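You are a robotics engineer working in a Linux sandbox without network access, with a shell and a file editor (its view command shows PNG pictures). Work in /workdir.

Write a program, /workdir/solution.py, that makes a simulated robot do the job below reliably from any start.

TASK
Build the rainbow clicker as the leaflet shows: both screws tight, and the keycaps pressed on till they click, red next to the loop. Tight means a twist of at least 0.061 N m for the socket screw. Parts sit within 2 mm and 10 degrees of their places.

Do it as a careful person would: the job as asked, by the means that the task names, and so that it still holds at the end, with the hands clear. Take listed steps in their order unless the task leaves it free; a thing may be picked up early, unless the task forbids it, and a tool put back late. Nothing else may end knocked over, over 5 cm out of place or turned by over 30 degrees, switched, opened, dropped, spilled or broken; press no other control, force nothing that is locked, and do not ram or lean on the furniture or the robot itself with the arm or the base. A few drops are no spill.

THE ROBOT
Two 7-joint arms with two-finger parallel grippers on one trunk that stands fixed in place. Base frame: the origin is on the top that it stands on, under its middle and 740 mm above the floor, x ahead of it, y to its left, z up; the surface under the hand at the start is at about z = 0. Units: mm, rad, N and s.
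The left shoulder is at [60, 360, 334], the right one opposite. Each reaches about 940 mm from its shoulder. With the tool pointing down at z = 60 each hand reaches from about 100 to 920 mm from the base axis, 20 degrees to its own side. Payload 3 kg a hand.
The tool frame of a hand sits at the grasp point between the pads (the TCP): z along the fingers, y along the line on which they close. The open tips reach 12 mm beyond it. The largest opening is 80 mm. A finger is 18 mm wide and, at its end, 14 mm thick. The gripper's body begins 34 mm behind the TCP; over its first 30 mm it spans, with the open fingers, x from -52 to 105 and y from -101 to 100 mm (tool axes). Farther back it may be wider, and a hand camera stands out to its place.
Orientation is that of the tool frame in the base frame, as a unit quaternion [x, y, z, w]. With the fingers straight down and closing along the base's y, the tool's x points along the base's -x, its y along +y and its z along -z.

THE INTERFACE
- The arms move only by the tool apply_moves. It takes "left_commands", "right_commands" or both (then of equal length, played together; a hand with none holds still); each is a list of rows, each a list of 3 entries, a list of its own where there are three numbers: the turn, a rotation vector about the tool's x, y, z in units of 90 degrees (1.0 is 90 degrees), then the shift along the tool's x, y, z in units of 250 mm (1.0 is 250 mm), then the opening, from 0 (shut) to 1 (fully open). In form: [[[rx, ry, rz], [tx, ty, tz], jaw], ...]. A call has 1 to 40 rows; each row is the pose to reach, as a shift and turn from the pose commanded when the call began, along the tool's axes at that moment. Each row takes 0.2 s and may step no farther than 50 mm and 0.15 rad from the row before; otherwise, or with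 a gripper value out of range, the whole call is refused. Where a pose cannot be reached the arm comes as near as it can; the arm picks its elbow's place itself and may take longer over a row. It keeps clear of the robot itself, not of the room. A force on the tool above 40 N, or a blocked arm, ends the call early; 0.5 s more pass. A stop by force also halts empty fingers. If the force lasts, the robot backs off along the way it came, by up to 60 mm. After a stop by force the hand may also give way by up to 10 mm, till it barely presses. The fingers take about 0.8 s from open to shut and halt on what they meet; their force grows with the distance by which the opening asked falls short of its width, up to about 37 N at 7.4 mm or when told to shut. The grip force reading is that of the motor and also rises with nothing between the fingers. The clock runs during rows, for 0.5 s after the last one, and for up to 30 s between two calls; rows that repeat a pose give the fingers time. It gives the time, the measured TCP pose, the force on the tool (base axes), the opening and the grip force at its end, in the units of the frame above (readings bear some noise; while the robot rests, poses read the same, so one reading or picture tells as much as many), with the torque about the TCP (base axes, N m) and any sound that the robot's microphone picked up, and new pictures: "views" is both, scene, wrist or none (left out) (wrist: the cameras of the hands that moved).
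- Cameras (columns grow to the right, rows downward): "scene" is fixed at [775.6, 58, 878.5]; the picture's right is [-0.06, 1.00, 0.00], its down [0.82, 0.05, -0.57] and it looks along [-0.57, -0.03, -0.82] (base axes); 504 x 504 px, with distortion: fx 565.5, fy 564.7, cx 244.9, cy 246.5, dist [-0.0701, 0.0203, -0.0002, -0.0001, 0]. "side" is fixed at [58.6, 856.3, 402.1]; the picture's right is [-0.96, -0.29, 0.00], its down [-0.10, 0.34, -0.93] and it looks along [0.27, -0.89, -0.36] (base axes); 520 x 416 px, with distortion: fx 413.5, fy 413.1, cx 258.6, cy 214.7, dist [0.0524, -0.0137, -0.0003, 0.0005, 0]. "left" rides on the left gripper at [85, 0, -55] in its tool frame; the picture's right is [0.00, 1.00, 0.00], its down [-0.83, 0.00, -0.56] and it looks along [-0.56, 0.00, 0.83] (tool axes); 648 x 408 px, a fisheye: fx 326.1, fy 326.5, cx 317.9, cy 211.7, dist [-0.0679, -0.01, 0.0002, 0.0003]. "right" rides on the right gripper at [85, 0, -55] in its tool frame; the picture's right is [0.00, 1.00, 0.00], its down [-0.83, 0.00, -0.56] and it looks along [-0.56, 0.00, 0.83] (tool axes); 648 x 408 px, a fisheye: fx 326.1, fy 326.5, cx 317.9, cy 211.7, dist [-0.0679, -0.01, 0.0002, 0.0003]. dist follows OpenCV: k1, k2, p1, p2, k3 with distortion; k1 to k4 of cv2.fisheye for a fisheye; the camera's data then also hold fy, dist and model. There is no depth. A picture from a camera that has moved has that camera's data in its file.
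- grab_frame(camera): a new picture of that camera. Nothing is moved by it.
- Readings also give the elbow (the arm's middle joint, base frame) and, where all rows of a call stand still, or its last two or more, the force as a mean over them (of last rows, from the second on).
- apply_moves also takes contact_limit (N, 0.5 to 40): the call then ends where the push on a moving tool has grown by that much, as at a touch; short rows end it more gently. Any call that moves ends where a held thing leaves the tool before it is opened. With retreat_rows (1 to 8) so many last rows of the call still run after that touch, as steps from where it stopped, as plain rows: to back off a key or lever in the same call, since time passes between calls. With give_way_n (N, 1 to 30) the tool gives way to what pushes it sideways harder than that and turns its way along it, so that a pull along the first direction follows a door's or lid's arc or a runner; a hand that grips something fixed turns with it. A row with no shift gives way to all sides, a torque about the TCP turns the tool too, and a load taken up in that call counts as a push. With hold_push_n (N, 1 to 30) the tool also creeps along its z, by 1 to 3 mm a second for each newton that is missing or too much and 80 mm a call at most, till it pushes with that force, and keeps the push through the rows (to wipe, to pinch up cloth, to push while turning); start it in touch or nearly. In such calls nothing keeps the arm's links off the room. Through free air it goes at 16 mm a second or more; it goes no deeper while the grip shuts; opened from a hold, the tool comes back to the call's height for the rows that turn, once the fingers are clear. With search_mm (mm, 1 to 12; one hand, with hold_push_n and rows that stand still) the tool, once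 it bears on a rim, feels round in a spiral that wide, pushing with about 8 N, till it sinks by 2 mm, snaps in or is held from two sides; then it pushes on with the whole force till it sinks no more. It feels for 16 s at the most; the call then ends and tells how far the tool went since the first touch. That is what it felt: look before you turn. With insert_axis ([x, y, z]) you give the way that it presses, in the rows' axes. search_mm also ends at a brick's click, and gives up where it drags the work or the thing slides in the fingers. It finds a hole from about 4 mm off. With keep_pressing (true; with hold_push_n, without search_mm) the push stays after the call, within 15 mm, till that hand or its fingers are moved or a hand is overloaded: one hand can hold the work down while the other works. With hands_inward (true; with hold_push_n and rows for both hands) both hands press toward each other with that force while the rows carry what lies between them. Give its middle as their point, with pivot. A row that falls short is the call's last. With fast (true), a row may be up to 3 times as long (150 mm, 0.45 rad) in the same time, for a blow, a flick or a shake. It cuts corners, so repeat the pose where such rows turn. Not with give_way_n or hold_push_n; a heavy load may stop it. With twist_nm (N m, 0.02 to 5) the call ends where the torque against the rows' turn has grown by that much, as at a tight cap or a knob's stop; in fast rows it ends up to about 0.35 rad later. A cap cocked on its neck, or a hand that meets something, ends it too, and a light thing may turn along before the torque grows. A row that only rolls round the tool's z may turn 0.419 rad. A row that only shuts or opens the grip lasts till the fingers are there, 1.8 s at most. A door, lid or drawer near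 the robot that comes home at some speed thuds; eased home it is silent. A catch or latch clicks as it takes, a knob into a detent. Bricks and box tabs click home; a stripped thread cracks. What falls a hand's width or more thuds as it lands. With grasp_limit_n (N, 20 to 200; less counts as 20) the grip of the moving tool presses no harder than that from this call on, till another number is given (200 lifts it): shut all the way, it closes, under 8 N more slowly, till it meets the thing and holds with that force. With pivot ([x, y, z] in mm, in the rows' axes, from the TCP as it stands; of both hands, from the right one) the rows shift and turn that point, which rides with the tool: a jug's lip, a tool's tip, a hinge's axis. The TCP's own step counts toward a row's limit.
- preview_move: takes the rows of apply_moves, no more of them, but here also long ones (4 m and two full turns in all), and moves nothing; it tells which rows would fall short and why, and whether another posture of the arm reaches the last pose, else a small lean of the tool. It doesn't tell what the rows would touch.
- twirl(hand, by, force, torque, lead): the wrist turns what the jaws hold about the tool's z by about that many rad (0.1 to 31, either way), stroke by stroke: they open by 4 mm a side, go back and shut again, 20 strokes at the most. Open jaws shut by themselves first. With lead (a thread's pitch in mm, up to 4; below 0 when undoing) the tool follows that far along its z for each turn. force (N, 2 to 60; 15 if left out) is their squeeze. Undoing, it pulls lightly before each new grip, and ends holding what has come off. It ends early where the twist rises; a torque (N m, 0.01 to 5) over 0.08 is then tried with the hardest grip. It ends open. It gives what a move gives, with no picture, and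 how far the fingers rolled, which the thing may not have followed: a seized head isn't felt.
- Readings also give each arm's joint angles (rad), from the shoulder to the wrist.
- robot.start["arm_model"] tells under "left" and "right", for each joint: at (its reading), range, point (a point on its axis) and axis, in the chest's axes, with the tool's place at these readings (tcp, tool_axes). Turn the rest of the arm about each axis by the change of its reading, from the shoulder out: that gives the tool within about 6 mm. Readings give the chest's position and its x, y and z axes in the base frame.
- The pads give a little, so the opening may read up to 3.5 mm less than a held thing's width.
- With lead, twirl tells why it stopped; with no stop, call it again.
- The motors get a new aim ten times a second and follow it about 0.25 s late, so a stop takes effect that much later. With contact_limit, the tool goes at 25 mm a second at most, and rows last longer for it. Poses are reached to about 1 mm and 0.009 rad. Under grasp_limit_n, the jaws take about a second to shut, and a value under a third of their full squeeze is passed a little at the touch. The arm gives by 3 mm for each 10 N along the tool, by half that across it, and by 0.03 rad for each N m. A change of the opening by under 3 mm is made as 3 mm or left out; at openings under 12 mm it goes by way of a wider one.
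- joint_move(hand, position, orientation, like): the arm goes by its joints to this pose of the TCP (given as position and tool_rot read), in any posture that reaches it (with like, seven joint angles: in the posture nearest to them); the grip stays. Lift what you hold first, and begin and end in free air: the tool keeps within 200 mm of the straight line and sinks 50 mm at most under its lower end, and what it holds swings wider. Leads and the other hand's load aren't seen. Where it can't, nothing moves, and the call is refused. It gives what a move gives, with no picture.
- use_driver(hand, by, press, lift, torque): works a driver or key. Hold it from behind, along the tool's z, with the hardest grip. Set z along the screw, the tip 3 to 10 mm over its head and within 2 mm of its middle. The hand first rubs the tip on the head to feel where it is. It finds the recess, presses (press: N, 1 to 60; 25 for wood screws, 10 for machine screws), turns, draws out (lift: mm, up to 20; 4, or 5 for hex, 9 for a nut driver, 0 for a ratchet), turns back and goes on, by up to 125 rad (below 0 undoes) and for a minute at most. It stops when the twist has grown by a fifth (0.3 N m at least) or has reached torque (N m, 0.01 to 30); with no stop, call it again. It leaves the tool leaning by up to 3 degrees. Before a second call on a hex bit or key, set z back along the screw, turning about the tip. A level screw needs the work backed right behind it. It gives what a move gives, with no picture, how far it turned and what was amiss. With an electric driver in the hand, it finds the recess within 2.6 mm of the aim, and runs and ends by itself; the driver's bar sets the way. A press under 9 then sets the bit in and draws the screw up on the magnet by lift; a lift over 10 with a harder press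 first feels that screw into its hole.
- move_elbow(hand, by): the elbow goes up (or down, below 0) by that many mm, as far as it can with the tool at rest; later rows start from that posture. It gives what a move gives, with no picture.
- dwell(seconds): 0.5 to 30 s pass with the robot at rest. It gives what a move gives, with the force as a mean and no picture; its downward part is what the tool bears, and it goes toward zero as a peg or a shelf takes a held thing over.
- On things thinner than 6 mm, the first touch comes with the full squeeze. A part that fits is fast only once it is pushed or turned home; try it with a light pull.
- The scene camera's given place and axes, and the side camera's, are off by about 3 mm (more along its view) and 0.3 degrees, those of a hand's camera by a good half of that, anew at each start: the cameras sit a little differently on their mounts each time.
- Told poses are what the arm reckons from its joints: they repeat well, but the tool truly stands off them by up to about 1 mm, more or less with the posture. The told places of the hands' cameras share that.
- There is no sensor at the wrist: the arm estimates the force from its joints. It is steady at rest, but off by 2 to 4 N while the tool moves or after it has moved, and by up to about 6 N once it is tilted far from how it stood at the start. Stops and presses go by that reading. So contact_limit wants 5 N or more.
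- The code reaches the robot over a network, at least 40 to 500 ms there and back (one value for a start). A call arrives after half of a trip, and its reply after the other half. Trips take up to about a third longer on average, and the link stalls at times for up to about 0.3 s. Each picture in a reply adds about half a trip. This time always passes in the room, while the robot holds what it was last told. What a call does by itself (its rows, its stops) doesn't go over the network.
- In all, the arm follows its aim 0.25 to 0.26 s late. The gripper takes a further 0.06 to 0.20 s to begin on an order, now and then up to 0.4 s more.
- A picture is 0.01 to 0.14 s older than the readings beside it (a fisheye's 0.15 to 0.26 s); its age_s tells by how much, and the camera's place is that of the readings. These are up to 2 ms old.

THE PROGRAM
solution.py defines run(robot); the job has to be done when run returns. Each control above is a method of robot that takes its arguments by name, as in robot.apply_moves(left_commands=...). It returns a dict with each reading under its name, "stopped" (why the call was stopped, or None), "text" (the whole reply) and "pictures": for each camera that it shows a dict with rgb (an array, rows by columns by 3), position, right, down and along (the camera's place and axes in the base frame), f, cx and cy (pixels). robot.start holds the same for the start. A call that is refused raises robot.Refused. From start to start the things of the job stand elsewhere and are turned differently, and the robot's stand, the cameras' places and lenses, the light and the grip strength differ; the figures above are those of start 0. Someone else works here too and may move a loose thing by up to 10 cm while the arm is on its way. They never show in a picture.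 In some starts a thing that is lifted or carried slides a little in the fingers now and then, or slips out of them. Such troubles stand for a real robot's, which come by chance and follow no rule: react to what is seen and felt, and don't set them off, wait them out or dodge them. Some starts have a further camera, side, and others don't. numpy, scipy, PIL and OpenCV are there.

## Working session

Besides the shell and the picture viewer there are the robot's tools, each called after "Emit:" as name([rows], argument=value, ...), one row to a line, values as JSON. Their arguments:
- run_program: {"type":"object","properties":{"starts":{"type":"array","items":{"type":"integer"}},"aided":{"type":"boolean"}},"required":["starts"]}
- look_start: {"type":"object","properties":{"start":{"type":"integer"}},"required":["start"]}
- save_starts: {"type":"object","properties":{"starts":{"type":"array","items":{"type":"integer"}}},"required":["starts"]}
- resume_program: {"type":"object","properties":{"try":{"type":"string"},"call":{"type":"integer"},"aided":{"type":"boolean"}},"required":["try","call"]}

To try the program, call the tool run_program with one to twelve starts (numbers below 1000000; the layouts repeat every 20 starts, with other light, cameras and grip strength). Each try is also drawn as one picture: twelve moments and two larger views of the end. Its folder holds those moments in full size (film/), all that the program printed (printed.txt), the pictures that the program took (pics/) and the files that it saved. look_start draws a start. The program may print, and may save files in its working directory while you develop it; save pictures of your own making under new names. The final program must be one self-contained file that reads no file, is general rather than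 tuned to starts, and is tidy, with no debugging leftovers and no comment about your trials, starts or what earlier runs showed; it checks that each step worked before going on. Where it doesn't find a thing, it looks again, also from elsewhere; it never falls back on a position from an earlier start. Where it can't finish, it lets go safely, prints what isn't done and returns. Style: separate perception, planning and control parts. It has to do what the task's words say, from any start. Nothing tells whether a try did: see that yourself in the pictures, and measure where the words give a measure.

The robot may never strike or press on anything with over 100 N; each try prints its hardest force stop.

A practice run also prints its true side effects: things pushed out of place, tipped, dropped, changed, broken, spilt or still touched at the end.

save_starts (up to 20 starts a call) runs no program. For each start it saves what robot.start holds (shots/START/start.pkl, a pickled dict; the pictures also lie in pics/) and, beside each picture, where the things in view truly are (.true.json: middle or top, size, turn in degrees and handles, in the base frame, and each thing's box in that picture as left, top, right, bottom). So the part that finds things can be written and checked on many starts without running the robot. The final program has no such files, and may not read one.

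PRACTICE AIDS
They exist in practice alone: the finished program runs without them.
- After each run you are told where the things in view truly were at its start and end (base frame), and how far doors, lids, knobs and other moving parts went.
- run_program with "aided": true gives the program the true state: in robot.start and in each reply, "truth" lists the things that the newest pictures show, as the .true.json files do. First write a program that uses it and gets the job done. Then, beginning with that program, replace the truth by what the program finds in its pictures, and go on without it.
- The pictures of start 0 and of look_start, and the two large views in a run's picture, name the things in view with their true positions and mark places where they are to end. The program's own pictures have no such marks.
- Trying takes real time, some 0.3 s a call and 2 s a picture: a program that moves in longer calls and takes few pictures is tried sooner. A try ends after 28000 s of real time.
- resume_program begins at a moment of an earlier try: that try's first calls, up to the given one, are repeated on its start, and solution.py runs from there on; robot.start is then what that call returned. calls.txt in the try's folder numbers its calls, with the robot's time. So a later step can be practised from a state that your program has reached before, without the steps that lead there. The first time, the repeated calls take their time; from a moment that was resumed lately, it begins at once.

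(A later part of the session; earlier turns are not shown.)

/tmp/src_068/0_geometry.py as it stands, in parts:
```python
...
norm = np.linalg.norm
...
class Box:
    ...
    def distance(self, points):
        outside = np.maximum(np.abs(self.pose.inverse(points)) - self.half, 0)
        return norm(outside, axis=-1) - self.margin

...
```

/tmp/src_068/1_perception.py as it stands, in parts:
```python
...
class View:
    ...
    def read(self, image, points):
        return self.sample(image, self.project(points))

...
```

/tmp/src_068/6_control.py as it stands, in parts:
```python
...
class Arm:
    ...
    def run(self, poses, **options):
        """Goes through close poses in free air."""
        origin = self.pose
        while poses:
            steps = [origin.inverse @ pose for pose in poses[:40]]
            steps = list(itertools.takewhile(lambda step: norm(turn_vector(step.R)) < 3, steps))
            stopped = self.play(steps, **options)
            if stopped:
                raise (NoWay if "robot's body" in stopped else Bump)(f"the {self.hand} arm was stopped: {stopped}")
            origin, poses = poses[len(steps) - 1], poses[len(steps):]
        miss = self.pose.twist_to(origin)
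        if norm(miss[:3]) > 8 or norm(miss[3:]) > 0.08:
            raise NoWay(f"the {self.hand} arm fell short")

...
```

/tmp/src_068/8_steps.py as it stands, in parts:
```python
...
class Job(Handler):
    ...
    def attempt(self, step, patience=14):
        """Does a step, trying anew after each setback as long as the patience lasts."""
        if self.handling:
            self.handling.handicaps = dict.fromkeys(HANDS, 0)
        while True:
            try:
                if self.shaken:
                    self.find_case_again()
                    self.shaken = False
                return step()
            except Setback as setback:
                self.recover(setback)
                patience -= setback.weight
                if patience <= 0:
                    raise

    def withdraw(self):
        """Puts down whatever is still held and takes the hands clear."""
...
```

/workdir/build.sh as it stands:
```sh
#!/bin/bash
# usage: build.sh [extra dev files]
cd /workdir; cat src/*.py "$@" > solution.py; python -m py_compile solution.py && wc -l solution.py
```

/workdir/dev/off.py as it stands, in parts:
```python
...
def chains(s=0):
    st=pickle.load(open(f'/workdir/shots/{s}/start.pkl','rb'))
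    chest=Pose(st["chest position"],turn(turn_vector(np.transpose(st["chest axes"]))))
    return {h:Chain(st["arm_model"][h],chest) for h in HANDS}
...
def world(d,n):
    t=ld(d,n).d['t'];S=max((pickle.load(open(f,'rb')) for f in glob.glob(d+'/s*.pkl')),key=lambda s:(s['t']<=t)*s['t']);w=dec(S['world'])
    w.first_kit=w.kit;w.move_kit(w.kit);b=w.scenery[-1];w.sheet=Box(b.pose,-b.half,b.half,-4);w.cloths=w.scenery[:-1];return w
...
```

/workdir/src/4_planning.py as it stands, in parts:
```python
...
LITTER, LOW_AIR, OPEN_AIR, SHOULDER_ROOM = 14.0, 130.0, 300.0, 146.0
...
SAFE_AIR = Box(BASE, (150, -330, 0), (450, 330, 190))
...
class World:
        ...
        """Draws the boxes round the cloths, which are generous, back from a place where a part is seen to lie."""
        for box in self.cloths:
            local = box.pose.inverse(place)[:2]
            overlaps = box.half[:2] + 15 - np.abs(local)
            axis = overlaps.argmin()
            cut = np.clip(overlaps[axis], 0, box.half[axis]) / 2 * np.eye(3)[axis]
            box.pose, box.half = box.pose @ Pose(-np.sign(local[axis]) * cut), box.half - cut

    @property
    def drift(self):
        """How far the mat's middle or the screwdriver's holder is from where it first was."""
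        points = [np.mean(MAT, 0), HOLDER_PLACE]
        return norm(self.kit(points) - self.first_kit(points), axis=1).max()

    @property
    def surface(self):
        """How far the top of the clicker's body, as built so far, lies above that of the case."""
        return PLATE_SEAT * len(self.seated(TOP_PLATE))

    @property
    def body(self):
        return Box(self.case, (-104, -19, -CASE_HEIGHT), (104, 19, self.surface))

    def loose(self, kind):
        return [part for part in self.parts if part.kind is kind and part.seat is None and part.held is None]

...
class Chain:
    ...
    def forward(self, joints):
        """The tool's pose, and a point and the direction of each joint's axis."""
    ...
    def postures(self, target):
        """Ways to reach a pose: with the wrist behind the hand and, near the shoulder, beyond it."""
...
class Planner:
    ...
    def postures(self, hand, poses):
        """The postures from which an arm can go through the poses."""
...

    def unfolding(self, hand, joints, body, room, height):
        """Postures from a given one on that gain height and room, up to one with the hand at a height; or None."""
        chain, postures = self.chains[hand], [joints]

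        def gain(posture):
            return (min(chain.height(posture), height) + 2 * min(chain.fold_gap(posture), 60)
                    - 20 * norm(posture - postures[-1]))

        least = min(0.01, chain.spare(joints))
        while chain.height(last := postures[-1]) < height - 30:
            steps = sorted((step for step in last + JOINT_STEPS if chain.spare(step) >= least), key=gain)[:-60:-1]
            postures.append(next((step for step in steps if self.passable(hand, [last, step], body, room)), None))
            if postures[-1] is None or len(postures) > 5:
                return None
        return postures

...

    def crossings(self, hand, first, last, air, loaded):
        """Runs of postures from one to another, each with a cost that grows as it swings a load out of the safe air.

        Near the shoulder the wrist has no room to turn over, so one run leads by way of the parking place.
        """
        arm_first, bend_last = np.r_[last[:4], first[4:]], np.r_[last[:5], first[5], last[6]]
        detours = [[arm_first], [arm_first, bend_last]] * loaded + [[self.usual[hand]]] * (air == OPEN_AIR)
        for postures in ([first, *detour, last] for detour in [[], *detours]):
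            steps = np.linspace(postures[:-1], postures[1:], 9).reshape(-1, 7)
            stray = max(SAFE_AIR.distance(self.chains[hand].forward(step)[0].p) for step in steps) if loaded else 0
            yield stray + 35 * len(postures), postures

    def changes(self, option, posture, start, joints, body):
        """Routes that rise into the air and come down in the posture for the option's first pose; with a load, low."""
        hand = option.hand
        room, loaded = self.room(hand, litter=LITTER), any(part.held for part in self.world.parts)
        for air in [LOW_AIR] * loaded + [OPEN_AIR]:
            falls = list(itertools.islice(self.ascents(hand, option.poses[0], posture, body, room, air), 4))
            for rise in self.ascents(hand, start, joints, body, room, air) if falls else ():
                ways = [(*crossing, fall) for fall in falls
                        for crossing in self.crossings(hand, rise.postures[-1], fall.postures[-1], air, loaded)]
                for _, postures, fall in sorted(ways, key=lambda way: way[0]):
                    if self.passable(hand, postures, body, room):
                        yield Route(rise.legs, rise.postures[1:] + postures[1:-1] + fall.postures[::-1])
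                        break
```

```bash
cd /workdir && python - <<'E'
p='src/4_planning.py';s=open(p).read()
def rep(a,b):
    global s
    assert s.count(a)==1,a
    s=s.replace(a,b)
rep('''    def unfolding(self, hand''','''    def stray(self, hand, joints):
        """How far a posture takes a held part out of the safe air."""
        return SAFE_AIR.distance(self.chains[hand].forward(joints)[0].p) if self.world.carried else 0.0

    def unfolding(self, hand''')
rep('''- 20 * norm(posture - postures[-1]))''','''- 20 * norm(posture - postures[-1]) - 0.5 * self.stray(hand, posture))''')
rep('''first, last, air, loaded):''','''first, last, air):''')
rep('''[[arm_first], [arm_first, bend_last]] * loaded + [[self.usual[hand]]] * (air == OPEN_AIR)''','''[[arm_first], [arm_first, bend_last]] * self.world.carried + [[self.usual[hand]]] * (air == OPEN_AIR)''')
rep('''            stray = max(SAFE_AIR.distance(self.chains[hand].forward(step)[0].p) for step in steps) if loaded else 0
            yield stray + 35 * len(postures), postures''','''            yield max(self.stray(hand, step) for step in steps) + 35 * len(postures), postures''')
rep('''        hand = option.hand
        room, loaded = self.room(hand, litter=LITTER), any(part.held for part in self.world.parts)
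        for air in [LOW_AIR] * loaded + [OPEN_AIR]:''','''        hand, room = option.hand, self.room(option.hand, litter=LITTER)
        for air in [LOW_AIR] * self.world.carried + [OPEN_AIR]:''')
rep('''fall.postures[-1], air, loaded)]''','''fall.postures[-1], air)]''')
rep('''    def loose(self, kind):''','''    @property
    def carried(self):
        """Whether a part is in a hand."""
        return any(part.held for part in self.parts)

    def loose(self, kind):''')
open(p,'w').write(s)
p='src/8_steps.py';s=open(p).read()
rep('''                if patience <= 0:
                    raise
''','''                if patience <= 0:
                    raise
                print(f"Trying again: {setback}.")
''')
open(p,'w').write(s)
p='src/6_control.py';s=open(p).read()
print([l for l in s.split('\n') if 'was stopped' in l])
E
./build.sh; awk 'length>120' src/*.py
timeout 150 python dev/t_swing2.py 0 > /tmp/a.txt 2>&1 & timeout 150 python dev/t_swing2.py 1 > /tmp/b.txt 2>&1; wait; cat /tmp/a.txt /tmp/b.txt
timeout 150 python dev/t_swing.py 0 1 2 3 4 5 6 7 8 9 > /tmp/a.txt 2>&1 & timeout 170 python dev/t_swing.py 10 11 12 13 14 15 16 17 18 19 > /tmp/b.txt 2>&1; wait; cat /tmp/a.txt /tmp/b.txt
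```

```text
['                raise (NoWay if "robot\'s body" in stopped else Bump)(f"the {self.hand} arm was stopped: {stopped}")', '            raise Bump(f"the {self.hand} arm was stopped: {stopped}")', '            raise Bump(f"the {self.hand} arm was stopped: {self.reply[\'stopped\']}")']
3062 solution.py
0 switch [200. 440.] left True [-0.7  0.2 -0.1  3.  -2.5 -0.  -1. ] jm 6 maxy 442.0 x 200.0 414.0 z 223.0 cpu0.5
[[200, 440, 45], [221, 442, 56], [263, 438, 84], [303, 421, 117], [336, 393, 154], [361, 357, 195], [379, 315, 218], [396, 275, 222], [408, 237, 223], [413, 201, 220], [413, 166, 214], [405, 134, 204], [389, 103, 191], [366, 74, 175], [334, 48, 157], [296, 25, 139], [273, 15, 98]]
0 switch [212. 400.] left False [-0.1  0.4 -0.5  2.8 -2.5 -0.3 -0.5] jm 7 maxy 400.0 x 212.0 429.0 z 177.0 cpu9.9
0 switch [215. 425.] left False [-0.5  0.2 -0.2  2.9 -2.5 -0.1 -0.7] jm 5 maxy 427.0 x 218.0 483.0 z 165.0 cpu10.9
0 switch [215. 370.] left False [-0.3  0.4  0.6  2.8  2.5 -0.4  0.6] jm 7 maxy 370.0 x 215.0 395.0 z 163.0 cpu10.5
0 switch [225. 440.] left False [-0.7  0.4  0.5  2.7  2.5 -0.4 -2.7] jm 5 maxy 440.0 x 225.0 470.0 z 166.0 cpu10.2
0 switch [208. 395.] left False [-0.1  0.4 -0.5  2.8 -2.5 -0.3 -0.5] jm 7 maxy 395.0 x 208.0 429.0 z 176.0 cpu9.9
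0 switch [215. 410.] left False [-0.5  0.2 -0.1  3.  -2.5 -0.  -0.7] jm 6 maxy 410.0 x 215.0 459.0 z 237.0 cpu11.1
0 switch [220. 390.] left False [-0.3  0.4  0.4  2.8  2.5 -0.3  0.4] jm 7 maxy 390.0 x 220.0 395.0 z 163.0 cpu10.2
0 switch [230. 450.] left False [-0.9  0.5  0.6  2.7  2.5 -0.4 -2.5] jm 5 maxy 450.0 x 230.0 491.0 z 165.0 cpu10.2
0 switch [220. 385.] left False [-0.3  0.4  0.5  2.8  2.5 -0.4  0.5] jm 7 maxy 385.0 x 220.0 395.0 z 163.0 cpu10.3
0 switch [200. 234.] left True [ 0.5  0.2  0.5  2.9  2.5 -0.1  1.9] jm 5 maxy 234.0 x 200.0 380.0 z 178.0 cpu0.6
2 switch [175. 190.] left True [ 1.   0.2 -0.3  2.8 -2.5 -0.1 -3.4] jm 5 maxy 190.0 x 175.0 307.0 z 166.0 cpu0.6
3 switch [166. 235.] left True [ 0.6  0.2 -0.1  3.  -2.5 -0.  -0.7] jm 5 maxy 235.0 x 166.0 292.0 z 188.0 cpu0.5
3 purple [ 239. -326.] right False [ 0.8  0.2 -0.1  2.9  2.3 -0.1  1.4] jm 5 maxy 322.0 x 193.0 410.0 z 173.0 cpu5.2
4 switch [240. 312.] left True [ 0.5  0.2  0.1  2.9  2.4 -0.   1.2] jm 5 maxy 312.0 x 240.0 426.0 z 141.0 cpu0.5
4 purple [ 211. -255.] right True [ 0.5  0.2 -0.1  2.9 -2.4 -0.  -1.4] jm 6 maxy 255.0 x 211.0 299.0 z 149.0 cpu0.7
5 switch [101. 191.] left True [ 1.2  0.2 -0.2  2.9 -2.5 -0.  -0.9] jm 5 maxy 191.0 x 101.0 320.0 z 140.0 cpu0.7
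5 purple [ 174. -195.] left False [ 0.6  0.7  0.7  2.1 -1.2  0.6  0.2] jm 0 maxy 191.0 x 168.0 390.0 z 100.0 cpu3.8
6 switch [ 73. 182.] left True [ 1.6  0.2  0.2  2.9  2.4 -0.1  0.3] jm 5 maxy 182.0 x 73.0 223.0 z 157.0 cpu0.6
6 switch [278. 334.] left True [-0.1  0.3  0.5  2.8  2.3 -0.2 -1.2] jm 6 maxy 336.0 x 196.0 432.0 z 189.0 cpu0.5
6 blue k [ 234. -266.] right False [-0.3  0.4  1.   2.9 -1.1  1.1  0.1] jm 0 maxy 264.0 x 234.0 356.0 z 160.0 cpu1.9
6 purple [ 185. -215.] right True [ 0.8  0.2  0.3  2.9  2.5 -0.1  0.6] jm 5 maxy 215.0 x 149.0 196.0 z 162.0 cpu0.5
7 switch [248. 374.] left True [-0.1  0.2  0.3  2.9  2.4 -0.1  1. ] jm 5 maxy 374.0 x 248.0 422.0 z 147.0 cpu0.5
8 switch [234. 373.] left True [ 0.1  0.2  0.2  2.9  2.5 -0.   1.5] jm 5 maxy 373.0 x 234.0 421.0 z 146.0 cpu0.5
9 orange [ 237. -266.] right False [ 0.8  0.2  0.   2.9 -1.1  0.8 -0. ] jm 0 maxy 264.0 x 236.0 397.0 z 160.0 cpu4.5
10 switch [196. 362.] left False [-0.   0.4  0.4  2.8  2.4 -0.3  0.5] jm 5 maxy 372.0 x 206.0 500.0 z 167.0 cpu5.9
11 switch [210. 253.] left True [ 0.6  0.2  0.3  2.9  2.5 -0.1  0.7] jm 5 maxy 253.0 x 210.0 360.0 z 154.0 cpu0.5
11 orange [ 233. -293.] right False [-0.1  0.5  0.6  2.7  2.5 -0.4  0.8] jm 8 maxy 295.0 x 229.0 375.0 z 164.0 cpu9.0
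12 switch [240. 358.] left True [ 0.1  0.2 -0.4  2.9 -2.5 -0.1 -1. ] jm 0 maxy 358.0 x 211.0 240.0 z 64.0 cpu0.2
13 green  [ 221. -332.] right False [ 0.2  0.4  0.4  2.8  2.4 -0.3 -2.8] jm 4 maxy 345.0 x 221.0 442.0 z 130.0 cpu4.8
13 purple [ 270. -387.] right True [-0.2  0.2  0.4  2.8  2.3 -0.1 -2.5] jm 0 maxy 387.0 x 244.0 270.0 z 73.0 cpu0.2
15 switch [129. 213.] left True [ 0.9  0.2 -0.1  3.  -2.5 -0.  -1.4] jm 5 maxy 213.0 x 129.0 289.0 z 143.0 cpu0.6
16 switch [224. 315.] left True [ 0.2  0.2 -0.3  2.9 -2.5 -0.1 -1.5] jm 6 maxy 315.0 x 224.0 419.0 z 149.0 cpu0.7
17 switch [170. 222.] left True [ 0.8  0.2 -0.2  2.9 -2.4 -0.1 -1.5] jm 6 maxy 222.0 x 170.0 319.0 z 152.0 cpu0.7
18 purple [ 234. -317.] right False [ 0.6  0.4 -0.6  2.7 -2.5 -0.4 -0.6] jm 5 maxy 317.0 x 234.0 477.0 z 200.0 cpu3.1
19 switch [232. 304.] left True [ 0.5  0.2  0.1  2.9  2.4 -0.   0.5] jm 7 maxy 304.0 x 232.0 417.0 z 150.0 cpu0.7
```

```bash
cd /workdir && ./build.sh && awk 'length>120' solution.py; python -c "import solution" && rm -rf /tmp/src_069 && cp -r src /tmp/src_069 && cp solution.py /tmp/solution_069.py && diff /tmp/solution_068.py solution.py
```

```text
3062 solution.py
1063a1064,1065
> # A part that slips out of the fingers in here lands far from the table's edges.
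> SAFE_AIR = Box(BASE, (150, -330, 0), (450, 330, 190))
1163a1166,1170
>     @property
>     def carried(self):
>         """Whether a part is in a hand."""
>         return any(part.held for part in self.parts)
> 
1520a1528,1531
>     def stray(self, hand, joints):
>         """How far a posture takes a held part out of the safe air."""
>         return SAFE_AIR.distance(self.chains[hand].forward(joints)[0].p) if self.world.carried else 0.0
> 
1527c1538
<                     - 20 * norm(posture - postures[-1]))
---
>                     - 20 * norm(posture - postures[-1]) - 0.5 * self.stray(hand, posture))
1548,1549c1559,1560
<     def changes(self, option, posture, start, joints, body):
<         """Routes that rise into the air and come down in the posture for the option's first pose; with a load, low.
---
>     def crossings(self, hand, first, last, air):
>         """Runs of postures from one to another, each with a cost that grows as it swings a load out of the safe air.
1551c1562
<         Near the shoulder the wrist has no room to turn over, so these also lead by way of the parking place.
---
>         Near the shoulder the wrist has no room to turn over, so one run leads by way of the parking place.
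1553,1556c1564,1573
<         hand = option.hand
<         room, loaded = self.room(hand, litter=LITTER), any(part.held for part in self.world.parts)
<         for air in [LOW_AIR] * loaded + [OPEN_AIR]:
<             detours = [[]] + [[self.usual[hand]]] * (air == OPEN_AIR)
---
>         arm_first, bend_last = np.r_[last[:4], first[4:]], np.r_[last[:5], first[5], last[6]]
>         detours = [[arm_first], [arm_first, bend_last]] * self.world.carried + [[self.usual[hand]]] * (air == OPEN_AIR)
>         for postures in ([first, *detour, last] for detour in [[], *detours]):
>             steps = np.linspace(postures[:-1], postures[1:], 9).reshape(-1, 7)
>             yield max(self.stray(hand, step) for step in steps) + 35 * len(postures), postures
> 
>     def changes(self, option, posture, start, joints, body):
>         """Routes that rise into the air and come down in the posture for the option's first pose; with a load, low."""
>         hand, room = option.hand, self.room(option.hand, litter=LITTER)
>         for air in [LOW_AIR] * self.world.carried + [OPEN_AIR]:
1559,1561c1576,1580
<                 for detour, fall in itertools.product(detours, falls):
<                     if self.passable(hand, [rise.postures[-1], *detour, fall.postures[-1]], body, room):
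<                         yield Route(rise.legs, rise.postures[1:] + detour + fall.postures[::-1])
---
>                 ways = [(*crossing, fall) for fall in falls
>                         for crossing in self.crossings(hand, rise.postures[-1], fall.postures[-1], air)]
>                 for _, postures, fall in sorted(ways, key=lambda way: way[0]):
>                     if self.passable(hand, postures, body, room):
>                         yield Route(rise.legs, rise.postures[1:] + postures[1:-1] + fall.postures[::-1])
3007a3027
>                 print(f"Trying again: {setback}.")
```

Emit:
run_program(starts=[380,383,384,386,387,388,390,391,393,396,399,400])

```text
start 380: the program ran to its end; ended at 1626 s after 1030 calls; force stops 0; side effects: none; picture: runs/069_start380/film.png
truly, at the start (base frame, mm): key switch middle [167.0, 190.0, 4.0], turned 40.0 degrees; key switch middle [200.0, 234.0, 15.0], turned 102.0 degrees; key switch middle [284.0, 280.0, 15.0], turned -49.0 degrees; key switch middle [480.0, -1.0, 7.0], turned -30.0 degrees; key switch middle [438.0, 57.0, 15.0], turned -90.0 degrees; key switch middle [205.0, 395.0, 7.0], turned 9.0 degrees; top plate middle [362.0, 36.0, 17.0], turned -85.0 degrees; keycap middle [354.0, -166.0, 12.0], turned -75.0 degrees; keycap middle [164.0, -239.0, 4.0], turned 135.0 degrees; keycap middle [382.0, -122.0, 12.0], turned 134.0 degrees; keycap middle [310.0, -105.0, 12.0], turned 29.0 degrees; keycap middle [358.0, -210.0, 12.0], turned -68.0 degrees; keycap middle [224.0, -199.0, 9.0], turned -34.0 degrees; socket screw middle [378.0, 210.0, 9.0], turned -95.0 degrees; socket screw middle [403.0, 140.0, 9.0], turned -94.0 degrees; clicker leaflet middle [617.0, 146.0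, 130.0], turned -87.0 degrees
truly, at the end (base frame, mm): key switch middle [278.0, -37.0, 26.0], turned 95.0 degrees; key switch middle [273.0, 15.0, 26.0], turned 95.0 degrees; key switch middle [268.0, 67.0, 26.0], turned 5.0 degrees; key switch middle [271.0, 41.0, 26.0], turned -85.0 degrees; key switch middle [266.0, 93.0, 26.0], turned -175.0 degrees; key switch middle [275.0, -11.0, 26.0], turned -85.0 degrees; top plate middle [272.0, 28.0, 26.0], turned -85.0 degrees; keycap middle [266.0, 93.0, 38.0], turned -85.0 degrees; keycap middle [268.0, 67.0, 38.0], turned 5.0 degrees; keycap middle [271.0, 41.0, 38.0], turned -85.0 degrees; keycap middle [273.0, 15.0, 38.0], turned 5.0 degrees; keycap middle [275.0, -11.0, 38.0], turned 5.0 degrees; keycap middle [278.0, -37.0, 38.0], turned 5.0 degrees; socket screw middle [280.0, -65.0, 25.0], turned -178.0 degrees; socket screw middle [264.0, 122.0, 25.0], turned 98.0 degrees; yellow t-shirt middle [422.0, 480.0, 31.0], its own corners (two of the hem, then the upper outer ends) [[434.0, 415.0, -1.0], [426.0, 463.0, -1.0], [519.0, 522.0, -2.0], [354.0, 420.0, -1.0]], the middle of its top edge [429.0, 559.0, -1.0], 19% lying open
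The clicker is built.

start 383: the program ran to its end; ended at 1845 s after 1041 calls; force stops 0; side effects: none; picture: runs/069_start383/film.png
truly, at the start (base frame, mm): key switch middle [270.0, 170.0, 9.0], turned 34.0 degrees; key switch middle [237.0, 123.0, 9.0], turned -41.0 degrees; key switch middle [166.0, 235.0, 1.0], turned 146.0 degrees; key switch middle [444.0, -240.0, 9.0], turned -31.0 degrees; key switch middle [341.0, 130.0, 9.0], turned -85.0 degrees; key switch middle [198.0, 56.0, 1.0], turned -11.0 degrees; top plate middle [374.0, -89.0, 11.0], turned -84.0 degrees; keycap middle [369.0, -290.0, 6.0], turned -74.0 degrees; keycap middle [292.0, -372.0, 4.0], turned -139.0 degrees; keycap middle [364.0, -246.0, 6.0], turned -81.0 degrees; keycap middle [302.0, -224.0, 6.0], turned -88.0 degrees; keycap middle [397.0, -348.0, 6.0], turned -55.0 degrees; keycap middle [239.0, -326.0, 3.0], turned 82.0 degrees; socket screw middle [457.0, 137.0, -6.0], turned 136.0 degrees; socket screw middle [417.0, 27.0, 2.0], turned -107.0 degrees; clicker leaflet middle [623.0, -152.0, 124.0], turned -81.0 degrees
truly, at the end (base frame, mm): key switch middle [282.0, -59.0, 20.0], turned 95.0 degrees; key switch middle [290.0, -137.0, 20.0], turned 5.0 degrees; key switch middle [292.0, -163.0, 20.0], turned 95.0 degrees; key switch middle [280.0, -33.0, 20.0], turned 5.0 degrees; key switch middle [285.0, -85.0, 20.0], turned 5.0 degrees; key switch middle [288.0, -111.0, 20.0], turned -85.0 degrees; top plate middle [287.0, -98.0, 19.0], turned -85.0 degrees; keycap middle [280.0, -33.0, 32.0], turned -86.0 degrees; keycap middle [282.0, -59.0, 32.0], turned -175.0 degrees; keycap middle [285.0, -85.0, 32.0], turned -175.0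 degrees; keycap middle [288.0, -111.0, 32.0], turned -175.0 degrees; keycap middle [290.0, -137.0, 32.0], turned -85.0 degrees; keycap middle [292.0, -163.0, 32.0], turned 5.0 degrees; socket screw middle [295.0, -192.0, 19.0], turned 136.0 degrees; socket screw middle [277.0, -4.0, 19.0], turned -165.0 degrees; hex screwdriver middle [441.0, -320.0, 52.0], turned -85.0 degrees
The clicker is built.

start 384: the program ran to its end; ended at 1412 s after 947 calls; force stops 0; side effects: none; picture: runs/069_start384/film.png
truly, at the start (base frame, mm): key switch middle [240.0, 237.0, 4.0], turned 133.0 degrees; key switch middle [193.0, 62.0, 4.0], turned 33.0 degrees; key switch middle [349.0, 229.0, 4.0], turned -126.0 degrees; key switch middle [428.0, -57.0, 12.0], turned 13.0 degrees; key switch middle [455.0, 152.0, 12.0], turned -108.0 degrees; key switch middle [240.0, 312.0, 4.0], turned 173.0 degrees; top plate middle [350.0, -62.0, 15.0], turned -96.0 degrees; keycap middle [305.0, -258.0, 9.0], turned -86.0 degrees; keycap middle [93.0, -168.0, 1.0], turned -97.0 degrees; keycap middle [310.0, -213.0, 9.0], turned -93.0 degrees; keycap middle [255.0, -208.0, 9.0], turned -114.0 degrees; keycap middle [304.0, -336.0, 6.0], turned 168.0 degrees; keycap middle [211.0, -255.0, 9.0], turned 148.0 degrees; socket screw middle [422.0, 142.0, 6.0], turned -160.0 degrees; socket screw middle [436.0, 27.0, 6.0], turned -94.0 degrees; hex screwdriver middle [371.0, -300.0, 55.0], turned -96.0 degrees
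truly, at the end (base frame, mm): key switch middle [267.0, 12.0, 23.0], turned 174.0 degrees; key switch middle [259.0, -65.0, 23.0], turned -6.0 degrees; key switch middle [262.0, -39.0, 23.0], turned -96.0 degrees; key switch middle [265.0, -13.0, 23.0], turned 84.0 degrees; key switch middle [254.0, -117.0, 23.0], turned -96.0 degrees; key switch middle [257.0, -91.0, 23.0], turned -6.0 degrees; top plate middle [260.0, -52.0, 23.0], turned -96.0 degrees; keycap middle [267.0, 12.0, 36.0], turned -96.0 degrees; keycap middle [265.0, -13.0, 36.0], turned -96.0 degrees; keycap middle [262.0, -39.0, 36.0], turned -6.0 degrees; keycap middle [259.0, -65.0, 36.0], turned -96.0 degrees; keycap middle [257.0, -91.0, 36.0], turned 84.0 degrees; keycap middle [254.0, -117.0, 36.0], turned 174.0 degrees; socket screw middle [270.0, 41.0, 22.0], turned -135.0 degrees; socket screw middle [251.0, -146.0, 22.0], turned -40.0 degrees; folded yellow t-shirt middle [421.0, -513.0, 34.0], turned -95.0 degrees
Trying again: the switch has slid in the fingers.
The clicker is built.

start 386: the program ran to its end; ended at 1699 s after 1006 calls; force stops 0; side effects: none; picture: runs/069_start386/film.png
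truly, at the start (base frame, mm): key switch middle [178.0, 142.0, 12.0], turned 112.0 degrees; key switch middle [73.0, 182.0, 4.0], turned -125.0 degrees; key switch middle [278.0, 334.0, 4.0], turned 46.0 degrees; key switch middle [369.0, -47.0, 12.0], turned 149.0 degrees; key switch middle [381.0, -139.0, 4.0], turned 124.0 degrees; key switch middle [264.0, 263.0, 4.0], turned -68.0 degrees; top plate middle [287.0, -25.0, 14.0], turned -97.0 degrees; keycap middle [240.0, -221.0, 9.0], turned -87.0 degrees; keycap middle [141.0, -257.0, 9.0], turned 52.0 degrees; keycap middle [245.0, -176.0, 9.0], turned -94.0 degrees; keycap middle [89.0, -155.0, 1.0], turned -74.0 degrees; keycap middle [234.0, -266.0, 9.0], turned -80.0 degrees; keycap middle [185.0, -215.0, 9.0], turned -108.0 degrees; socket screw middle [341.0, 152.0, 6.0], turned -76.0 degrees; socket screw middle [356.0, 77.0, 6.0], turned -52.0 degrees; clicker leaflet middle [554.0, 14.0, 127.0], turned -95.0 degrees
truly, at the end (base frame, mm): key switch middle [207.0, 49.0, 23.0], turned 174.0 degrees; key switch middle [201.0, -3.0, 23.0], turned -96.0 degrees; key switch middle [193.0, -80.0, 23.0], turned 84.0 degrees; key switch middle [198.0, -28.0, 23.0], turned 84.0 degrees; key switch middle [195.0, -54.0, 23.0], turned 174.0 degrees; key switch middle [204.0, 23.0, 23.0], turned -6.0 degrees; top plate middle [199.0, -15.0, 23.0], turned -96.0 degrees; keycap middle [207.0, 49.0, 35.0], turned -96.0 degrees; keycap middle [204.0, 23.0, 35.0], turned 83.0 degrees; keycap middle [201.0, -3.0, 35.0], turned -6.0 degrees; keycap middle [198.0, -28.0, 35.0], turned -7.0 degrees; keycap middle [195.0, -54.0, 35.0], turned 173.0 degrees; keycap middle [193.0, -80.0, 35.0], turned -97.0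 degrees; socket screw middle [210.0, 78.0, 22.0], turned -40.0 degrees; socket screw middle [189.0, -109.0, 22.0], turned -34.0 degrees; folded yellow t-shirt middle [352.0, -477.0, 33.0], turned -95.0 degrees
The clicker is built.

start 387: the program ran to its end; ended at 2343 s after 1238 calls; force stops 0; side effects: none; picture: runs/069_start387/film.png
truly, at the start (base frame, mm): key switch middle [241.0, 243.0, 10.0], turned -72.0 degrees; key switch middle [288.0, 385.0, 2.0], turned 133.0 degrees; key switch middle [179.0, 222.0, -2.0], turned -111.0 degrees; key switch middle [461.0, 65.0, -2.0], turned -15.0 degrees; key switch middle [455.0, 25.0, -2.0], turned 46.0 degrees; key switch middle [248.0, 374.0, 2.0], turned -175.0 degrees; top plate middle [339.0, 28.0, 12.0], turned -94.0 degrees; keycap middle [290.0, -170.0, 7.0], turned -85.0 degrees; keycap middle [239.0, -241.0, 4.0], turned -9.0 degrees; keycap middle [303.0, -125.0, 7.0], turned -91.0 degrees; keycap middle [180.0, -144.0, 7.0], turned 52.0 degrees; keycap middle [284.0, -245.0, 4.0], turned -49.0 degrees; keycap middle [244.0, -166.0, 7.0], turned -105.0 degrees; socket screw middle [415.0, 251.0, 3.0], turned -149.0 degrees; socket screw middle [349.0, 209.0, 3.0], turned -92.0 degrees; hex screwdriver middle [366.0, -210.0, 53.0], turned -94.0 degrees
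truly, at the end (base frame, mm): key switch middle [256.0, 100.0, 21.0], turned -95.0 degrees; key switch middle [248.0, -4.0, 21.0], turned 175.0 degrees; key switch middle [254.0, 74.0, 21.0], turned -4.0 degrees; key switch middle [252.0, 48.0, 21.0], turned -4.0 degrees; key switch middle [250.0, 22.0, 21.0], turned -5.0 degrees; key switch middle [246.0, -29.0, 21.0], turned -94.0 degrees; top plate middle [252.0, 36.0, 20.0], turned -94.0 degrees; keycap middle [256.0, 100.0, 33.0], turned 175.0 degrees; keycap middle [254.0, 74.0, 33.0], turned -95.0 degrees; keycap middle [252.0, 48.0, 33.0], turned 175.0 degrees; keycap middle [250.0, 22.0, 33.0], turned -5.0 degrees; keycap middle [248.0, -4.0, 33.0], turned 175.0 degrees; keycap middle [246.0, -29.0, 33.0], turned 176.0 degrees; socket screw middle [244.0, -59.0, 20.0], turned 173.0 degrees; socket screw middle [259.0, 129.0, 20.0], turned -100.0 degrees; folded yellow t-shirt middle [421.0, -422.0, 31.0], turned -93.0 degrees
Trying again: the right arm was stopped: stopped in row 3 (right hand): the held thing left the tool; the commanded pose is now the measured one.
The clicker is built.

start 388: the program ran to its end; ended at 1856 s after 989 calls; force stops 0; side effects: none; picture: runs/069_start388/film.png
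truly, at the start (base frame, mm): key switch middle [233.0, 154.0, 11.0], turned -14.0 degrees; key switch middle [234.0, 373.0, 3.0], turned 122.0 degrees; key switch middle [254.0, 261.0, 11.0], turned 86.0 degrees; key switch middle [442.0, -34.0, 11.0], turned -94.0 degrees; key switch middle [423.0, 106.0, 11.0], turned 152.0 degrees; key switch middle [271.0, 213.0, 11.0], turned 87.0 degrees; top plate middle [360.0, 48.0, 13.0], turned -93.0 degrees; keycap middle [325.0, -129.0, 8.0], turned 141.0 degrees; keycap middle [189.0, -209.0, 5.0], turned -94.0 degrees; keycap middle [341.0, -91.0, 8.0], turned 87.0 degrees; keycap middle [253.0, -79.0, 8.0], turned -23.0 degrees; keycap middle [342.0, -208.0, 8.0], turned -36.0 degrees; keycap middle [194.0, -125.0, 5.0], turned 168.0 degrees; socket screw middle [530.0, 253.0, -3.0], turned 73.0 degrees; socket screw middle [483.0, 228.0, -3.0], turned -120.0 degrees; hex screwdriver middle [392.0, -189.0, 54.0], turned -93.0 degrees
truly, at the end (base frame, mm): key switch middle [270.0, 67.0, 22.0], turned -93.0 degrees; key switch middle [267.0, 16.0, 22.0], turned 177.0 degrees; key switch middle [273.0, 120.0, 22.0], turned 177.0 degrees; key switch middle [266.0, -11.0, 22.0], turned -93.0 degrees; key switch middle [269.0, 42.0, 22.0], turned 87.0 degrees; key switch middle [272.0, 94.0, 22.0], turned 177.0 degrees; top plate middle [269.0, 55.0, 21.0], turned -93.0 degrees; keycap middle [273.0, 120.0, 34.0], turned 87.0 degrees; keycap middle [272.0, 94.0, 34.0], turned -3.0 degrees; keycap middle [270.0, 67.0, 34.0], turned 87.0 degrees; keycap middle [269.0, 42.0, 34.0], turned -3.0 degrees; keycap middle [267.0, 16.0, 34.0], turned 177.0 degrees; keycap middle [266.0, -11.0, 34.0], turned 177.0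 degrees; socket screw middle [264.0, -39.0, 21.0], turned -56.0 degrees; socket screw middle [275.0, 148.0, 21.0], turned -109.0 degrees; yellow t-shirt middle [483.0, 479.0, 26.0], its own corners (two of the hem, then the upper outer ends) [[486.0, 413.0, -6.0], [484.0, 462.0, -6.0], [585.0, 507.0, -6.0], [408.0, 429.0, -6.0]], the middle of its top edge [501.0, 557.0, -5.0], 19% lying open
Trying again: found no way to lay the screw down.
Trying again: the screwdriver has slipped out of the fingers.
The clicker is built.

start 390: the program ran to its end; ended at 1694 s after 1099 calls; force stops 0; side effects: none; picture: runs/069_start390/film.png
truly, at the start (base frame, mm): key switch middle [166.0, 164.0, 9.0], turned 50.0 degrees; key switch middle [169.0, 309.0, 6.0], turned -73.0 degrees; key switch middle [196.0, 362.0, 6.0], turned -121.0 degrees; key switch middle [438.0, 31.0, 6.0], turned 154.0 degrees; key switch middle [433.0, 114.0, 6.0], turned 127.0 degrees; key switch middle [149.0, 259.0, 3.0], turned -135.0 degrees; top plate middle [336.0, 38.0, 17.0], turned -86.0 degrees; keycap middle [324.0, -164.0, 11.0], turned -76.0 degrees; keycap middle [248.0, -230.0, 11.0], turned -76.0 degrees; keycap middle [321.0, -119.0, 11.0], turned -83.0 degrees; keycap middle [222.0, -152.0, 11.0], turned -74.0 degrees; keycap middle [336.0, -238.0, 9.0], turned -160.0 degrees; keycap middle [132.0, -121.0, 3.0], turned -162.0 degrees; socket screw middle [327.0, 257.0, 8.0], turned 167.0 degrees; socket screw middle [423.0, 177.0, 4.0], turned 10.0 degrees; clicker leaflet middle [563.0, 112.0, 129.0], turned -88.0 degrees
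truly, at the end (base frame, mm): key switch middle [241.0, 96.0, 25.0], turned -86.0 degrees; key switch middle [248.0, -8.0, 25.0], turned 94.0 degrees; key switch middle [243.0, 70.0, 25.0], turned -86.0 degrees; key switch middle [246.0, 18.0, 25.0], turned 94.0 degrees; key switch middle [244.0, 44.0, 25.0], turned -86.0 degrees; key switch middle [250.0, -34.0, 25.0], turned 94.0 degrees; top plate middle [245.0, 31.0, 25.0], turned -86.0 degrees; keycap middle [241.0, 96.0, 38.0], turned -87.0 degrees; keycap middle [243.0, 70.0, 38.0], turned 3.0 degrees; keycap middle [244.0, 44.0, 38.0], turned 4.0 degrees; keycap middle [246.0, 18.0, 38.0], turned 4.0 degrees; keycap middle [248.0, -8.0, 38.0], turned 93.0 degrees; keycap middle [250.0, -34.0, 38.0], turned -177.0 degrees; socket screw middle [252.0, -63.0, 24.0], turned -75.0 degrees; yellow t-shirt middle [405.0, 480.0, 30.0], its own corners (two of the hem, then the upper outer ends) [[416.0, 416.0, -2.0], [408.0, 463.0, -2.0], [502.0, 521.0, -2.0], [336.0, 422.0, -2.0]], the middle of its top edge [412.0, 560.0, -2.0], 19% lying open; folded yellow t-shirt middle [482.0, -395.0, 36.0], turned -85.0 degrees
The clicker is built.

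start 391: the program ran to its end; ended at 1705 s after 959 calls; force stops 0; side effects: none; picture: runs/069_start391/film.png
truly, at the start (base frame, mm): key switch middle [203.0, 77.0, 14.0], turned -90.0 degrees; key switch middle [200.0, 130.0, 14.0], turned -153.0 degrees; key switch middle [210.0, 253.0, 14.0], turned 37.0 degrees; key switch middle [465.0, 33.0, 6.0], turned -27.0 degrees; key switch middle [390.0, 64.0, 14.0], turned 36.0 degrees; key switch middle [269.0, 286.0, 6.0], turned -149.0 degrees; top plate middle [352.0, 6.0, 16.0], turned -84.0 degrees; keycap middle [348.0, -196.0, 11.0], turned -74.0 degrees; keycap middle [233.0, -293.0, 6.0], turned -158.0 degrees; keycap middle [363.0, -139.0, 11.0], turned -36.0 degrees; keycap middle [197.0, -128.0, 3.0], turned -4.0 degrees; keycap middle [375.0, -273.0, 7.0], turned 98.0 degrees; keycap middle [307.0, -259.0, 11.0], turned 157.0 degrees; socket screw middle [396.0, 234.0, 7.0], turned -107.0 degrees; socket screw middle [447.0, 163.0, 0.0], turned -66.0 degrees; clicker leaflet middle [601.0, -5.0, 129.0], turned -86.0 degrees
truly, at the end (base frame, mm): key switch middle [261.0, 7.0, 25.0], turned 6.0 degrees; key switch middle [264.0, -18.0, 25.0], turned -84.0 degrees; key switch middle [267.0, -44.0, 25.0], turned 6.0 degrees; key switch middle [270.0, -70.0, 25.0], turned 96.0 degrees; key switch middle [256.0, 59.0, 25.0], turned 96.0 degrees; key switch middle [258.0, 33.0, 25.0], turned -84.0 degrees; top plate middle [263.0, -6.0, 24.0], turned -84.0 degrees; keycap middle [256.0, 59.0, 37.0], turned 6.0 degrees; keycap middle [258.0, 33.0, 37.0], turned 96.0 degrees; keycap middle [261.0, 7.0, 37.0], turned -84.0 degrees; keycap middle [264.0, -18.0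, 37.0], turned -85.0 degrees; keycap middle [267.0, -44.0, 37.0], turned 6.0 degrees; keycap middle [270.0, -70.0, 37.0], turned 96.0 degrees; socket screw middle [252.0, 88.0, 24.0], turned -143.0 degrees; socket screw middle [273.0, -99.0, 24.0], turned -9.0 degrees; yellow t-shirt middle [404.0, 451.0, 29.0], its own corners (two of the hem, then the upper outer ends) [[418.0, 386.0, -3.0], [408.0, 434.0, -3.0], [500.0, 495.0, -3.0], [338.0, 389.0, -3.0]], the middle of its top edge [409.0, 530.0, -2.0], 19% lying open
The clicker is built.

start 393: the program ran to its end; ended at 1626 s after 1071 calls; force stops 0; side effects: none; picture: runs/069_start393/film.png
truly, at the start (base frame, mm): key switch middle [253.0, 250.0, 2.0], turned -123.0 degrees; key switch middle [282.0, 286.0, 2.0], turned 168.0 degrees; key switch middle [66.0, 53.0, 2.0], turned 9.0 degrees; key switch middle [387.0, -41.0, 10.0], turned -88.0 degrees; key switch middle [421.0, -103.0, 10.0], turned -126.0 degrees; key switch middle [102.0, 262.0, 2.0], turned 23.0 degrees; top plate middle [332.0, -37.0, 12.0], turned -89.0 degrees; keycap middle [309.0, -237.0, 7.0], turned -79.0 degrees; keycap middle [176.0, -263.0, 3.0], turned -103.0 degrees; keycap middle [309.0, -192.0, 7.0], turned -86.0 degrees; keycap middle [219.0, -182.0, 7.0], turned -23.0 degrees; keycap middle [309.0, -282.0, 7.0], turned -72.0 degrees; keycap middle [269.0, -237.0, 7.0], turned 110.0 degrees; socket screw middle [448.0, 144.0, -5.0], turned -40.0 degrees; socket screw middle [409.0, 56.0, 3.0], turned -110.0 degrees; clicker leaflet middle [581.0, -1.0, 125.0], turned -93.0 degrees
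truly, at the end (base frame, mm): key switch middle [243.0, -25.0, 21.0], turned -180.0 degrees; key switch middle [243.0, -77.0, 21.0], turned -180.0 degrees; key switch middle [242.0, 1.0, 21.0], turned -90.0 degrees; key switch middle [242.0, 27.0, 21.0], turned -180.0 degrees; top plate middle [243.0, -38.0, 20.0], turned -90.0 degrees; keycap middle [242.0, 27.0, 33.0], turned 180.0 degrees; keycap middle [242.0, 1.0, 33.0], turned -180.0 degrees; keycap middle [243.0, -25.0, 33.0], turned 180.0 degrees; keycap middle [243.0, -51.0, 33.0], turned 0.0 degrees; keycap middle [243.0, -77.0, 33.0], turned 0.0 degrees; keycap middle [243.0, -103.0, 33.0], turned -180.0 degrees; socket screw middle [243.0, -132.0, 20.0], turned -95.0 degrees; socket screw middle [242.0, 56.0, 20.0], turned -36.0 degrees; folded yellow t-shirt middle [452.0, -477.0, 31.0], turned -88.0 degrees; yellow t-shirt middle [427.0, 401.0, 25.0], its own corners (two of the hem, then the upper outer ends) [[434.0, 336.0, -7.0], [429.0, 384.0, -7.0], [526.0, 436.0, -7.0], [355.0, 346.0, -7.0]], the middle of its top edge [439.0, 480.0, -6.0], 19% lying open; folded yellow t-shirt middle [463.0, -485.0, 10.0], turned -91.0 degrees
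Trying again: the left arm was stopped: stopped in row 6 (left hand): the held thing left the tool; the commanded pose is now the measured one.
The clicker is built.

start 396: the program ran to its end; ended at 1586 s after 1096 calls; force stops 0; side effects: none; picture: runs/069_start396/film.png
truly, at the start (base frame, mm): key switch middle [224.0, 315.0, 16.0], turned -134.0 degrees; key switch middle [308.0, 365.0, 8.0], turned 163.0 degrees; key switch middle [169.0, 320.0, 5.0], turned -23.0 degrees; key switch middle [424.0, 28.0, 16.0], turned -125.0 degrees; key switch middle [485.0, 145.0, 8.0], turned -25.0 degrees; key switch middle [296.0, 194.0, 16.0], turned 135.0 degrees; top plate middle [346.0, 48.0, 18.0], turned -89.0 degrees; keycap middle [323.0, -153.0, 13.0], turned -79.0 degrees; keycap middle [230.0, -209.0, 13.0], turned 171.0 degrees; keycap middle [322.0, -108.0, 13.0], turned -86.0 degrees; keycap middle [203.0, -138.0, 13.0], turned -165.0 degrees; keycap middle [334.0, -193.0, 13.0], turned -153.0 degrees; keycap middle [268.0, -153.0, 13.0], turned -100.0 degrees; socket screw middle [381.0, 271.0, 10.0], turned -59.0 degrees; socket screw middle [357.0, 226.0, 10.0], turned -106.0 degrees; hex screwdriver middle [393.0, -187.0, 59.0], turned -89.0 degrees
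truly, at the end (base frame, mm): key switch middle [256.0, 61.0, 27.0], turned -179.0 degrees; key switch middle [257.0, 35.0, 27.0], turned -179.0 degrees; key switch middle [257.0, 8.0, 27.0], turned -179.0 degrees; key switch middle [256.0, 112.0, 27.0], turned -89.0 degrees; key switch middle [257.0, -17.0, 27.0], turned -89.0 degrees; key switch middle [256.0, 87.0, 27.0], turned -179.0 degrees; top plate middle [257.0, 47.0, 27.0], turned -89.0 degrees; keycap middle [256.0, 112.0, 39.0], turned -90.0 degrees; keycap middle [256.0, 87.0, 39.0], turned -179.0 degrees; keycap middle [256.0, 61.0, 39.0], turned 0.0 degrees; keycap middle [257.0, 35.0, 39.0], turned 91.0 degrees; keycap middle [257.0, 8.0, 39.0], turned 90.0 degrees; keycap middle [257.0, -17.0, 39.0], turned -179.0 degrees; socket screw middle [257.0, -47.0, 26.0], turned 137.0 degrees; socket screw middle [255.0, 141.0, 26.0], turned -142.0 degrees; yellow t-shirt middle [440.0, 486.0, 32.0], its own corners (two of the hem, then the upper outer ends) [[447.0, 420.0, 0.0], [442.0, 469.0, 0.0], [539.0, 521.0, -1.0], [367.0, 431.0, -1.0]], the middle of its top edge [452.0, 564.0, 0.0], 19% lying open
Trying again: the right arm was stopped: stopped in row 21 (right hand): the held thing left the tool; the commanded pose is now the measured one.
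Trying again: the orange keycap has slid in the fingers.
The clicker is built.

start 399: the program ran to its end; ended at 1602 s after 1005 calls; force stops 0; side effects: none; picture: runs/069_start399/film.png
truly, at the start (base frame, mm): key switch middle [167.0, 113.0, 0.0], turned -107.0 degrees; key switch middle [284.0, 184.0, 8.0], turned -11.0 degrees; key switch middle [232.0, 304.0, 0.0], turned -139.0 degrees; key switch middle [431.0, -46.0, 0.0], turned 166.0 degrees; key switch middle [375.0, -10.0, 8.0], turned -19.0 degrees; key switch middle [173.0, 203.0, 0.0], turned -6.0 degrees; top plate middle [326.0, 12.0, 11.0], turned -95.0 degrees; keycap middle [307.0, -186.0, 5.0], turned -119.0 degrees; keycap middle [214.0, -269.0, -3.0], turned 127.0 degrees; keycap middle [289.0, -141.0, 5.0], turned -92.0 degrees; keycap middle [157.0, -119.0, 2.0], turned 138.0 degrees; keycap middle [285.0, -262.0, 3.0], turned 0.0 degrees; keycap middle [230.0, -181.0, 5.0], turned -106.0 degrees; socket screw middle [439.0, 230.0, -2.0], turned 24.0 degrees; socket screw middle [432.0, 72.0, -6.0], turned 150.0 degrees; clicker leaflet middle [587.0, 22.0, 123.0], turned -92.0 degrees
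truly, at the end (base frame, mm): key switch middle [239.0, 32.0, 19.0], turned -5.0 degrees; key switch middle [241.0, 58.0, 19.0], turned 85.0 degrees; key switch middle [237.0, 7.0, 19.0], turned 175.0 degrees; key switch middle [233.0, -45.0, 19.0], turned 85.0 degrees; key switch middle [243.0, 84.0, 19.0], turned -95.0 degrees; key switch middle [235.0, -19.0, 19.0], turned 85.0 degrees; top plate middle [238.0, 19.0, 19.0], turned -95.0 degrees; keycap middle [243.0, 84.0, 32.0], turned -94.0 degrees; keycap middle [241.0, 58.0, 32.0], turned 85.0 degrees; keycap middle [239.0, 32.0, 32.0], turned 174.0 degrees; keycap middle [237.0, 7.0, 32.0], turned 175.0 degrees; keycap middle [235.0, -19.0, 32.0], turned -5.0 degrees; keycap middle [233.0, -45.0, 32.0], turned 175.0 degrees; socket screw middle [230.0, -74.0, 18.0], turned 139.0 degrees; socket screw middle [246.0, 113.0, 18.0], turned -72.0 degrees; folded yellow t-shirt middle [406.0, -438.0, 30.0], turned -93.0 degrees
The clicker is built.

start 400: the program ran to its end; ended at 1388 s after 827 calls; force stops 0; side effects: none; picture: runs/069_start400/film.png
truly, at the start (base frame, mm): key switch middle [167.0, 190.0, -1.0], turned 40.0 degrees; key switch middle [200.0, 234.0, 10.0], turned 102.0 degrees; key switch middle [284.0, 280.0, 10.0], turned -49.0 degrees; key switch middle [480.0, -1.0, 2.0], turned -30.0 degrees; key switch middle [438.0, 57.0, 10.0], turned -90.0 degrees; key switch middle [205.0, 395.0, 2.0], turned 9.0 degrees; top plate middle [362.0, 36.0, 12.0], turned -85.0 degrees; keycap middle [354.0, -166.0, 7.0], turned -75.0 degrees; keycap middle [164.0, -239.0, -1.0], turned 135.0 degrees; keycap middle [382.0, -122.0, 7.0], turned 134.0 degrees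; keycap middle [310.0, -105.0, 7.0], turned 29.0 degrees; keycap middle [358.0, -210.0, 7.0], turned -68.0 degrees; keycap middle [224.0, -199.0, 4.0], turned -34.0 degrees; socket screw middle [378.0, 210.0, 4.0], turned -95.0 degrees; socket screw middle [403.0, 140.0, 4.0], turned -94.0 degrees; hex screwdriver middle [427.0, -194.0, 53.0], turned -85.0 degrees
truly, at the end (base frame, mm): key switch middle [277.0, -36.0, 21.0], turned 94.0 degrees; key switch middle [273.0, 16.0, 21.0], turned 94.0 degrees; key switch middle [267.0, 94.0, 21.0], turned 4.0 degrees; key switch middle [271.0, 42.0, 21.0], turned -85.0 degrees; key switch middle [269.0, 68.0, 21.0], turned 4.0 degrees; key switch middle [275.0, -10.0, 21.0], turned -86.0 degrees; top plate middle [272.0, 29.0, 21.0], turned -86.0 degrees; keycap middle [354.0, -165.0, 7.0], turned -75.0 degrees; keycap middle [164.0, -239.0, -1.0], turned 135.0 degrees; keycap middle [381.0, -122.0, 7.0], turned 133.0 degrees; keycap middle [310.0, -105.0, 7.0], turned 29.0 degrees; keycap middle [358.0, -210.0, 7.0], turned -68.0 degrees; keycap middle [223.0, -198.0, 4.0], turned -33.0 degrees; socket screw middle [279.0, -65.0, 20.0], turned 161.0 degrees; socket screw middle [265.0, 123.0, 20.0], turned -24.0 degrees; hex screwdriver middle [509.0, -242.0, 4.0], turned -16.0 degrees
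Trying again: the left arm was stopped: stopped in row 7 (left hand): the held thing left the tool; the commanded pose is now the measured one.
Trying again: the key misses the screw.
Trying again: found no way to lay the screwdriver down.
Trying again: found no way to lay the screwdriver down.
Trying again: found no way to lay the screwdriver down.
Trying again: found no way to lay the screwdriver down.
Trying again: found no way to lay the screwdriver down.
Trying again: found no way to lay the screwdriver down.
Gave up: found no way to lay the screwdriver down. Not done: putting the screwdriver back, the red keycap, the orange keycap, the yellow keycap, the green keycap, the blue keycap, the purple keycap, checking that the screwdriver still stands.
Trying again: found no way to lay the screwdriver down.
Trying again: found no way to lay the screwdriver down.
The hands are not parked: found no way to lay the screwdriver down.
```

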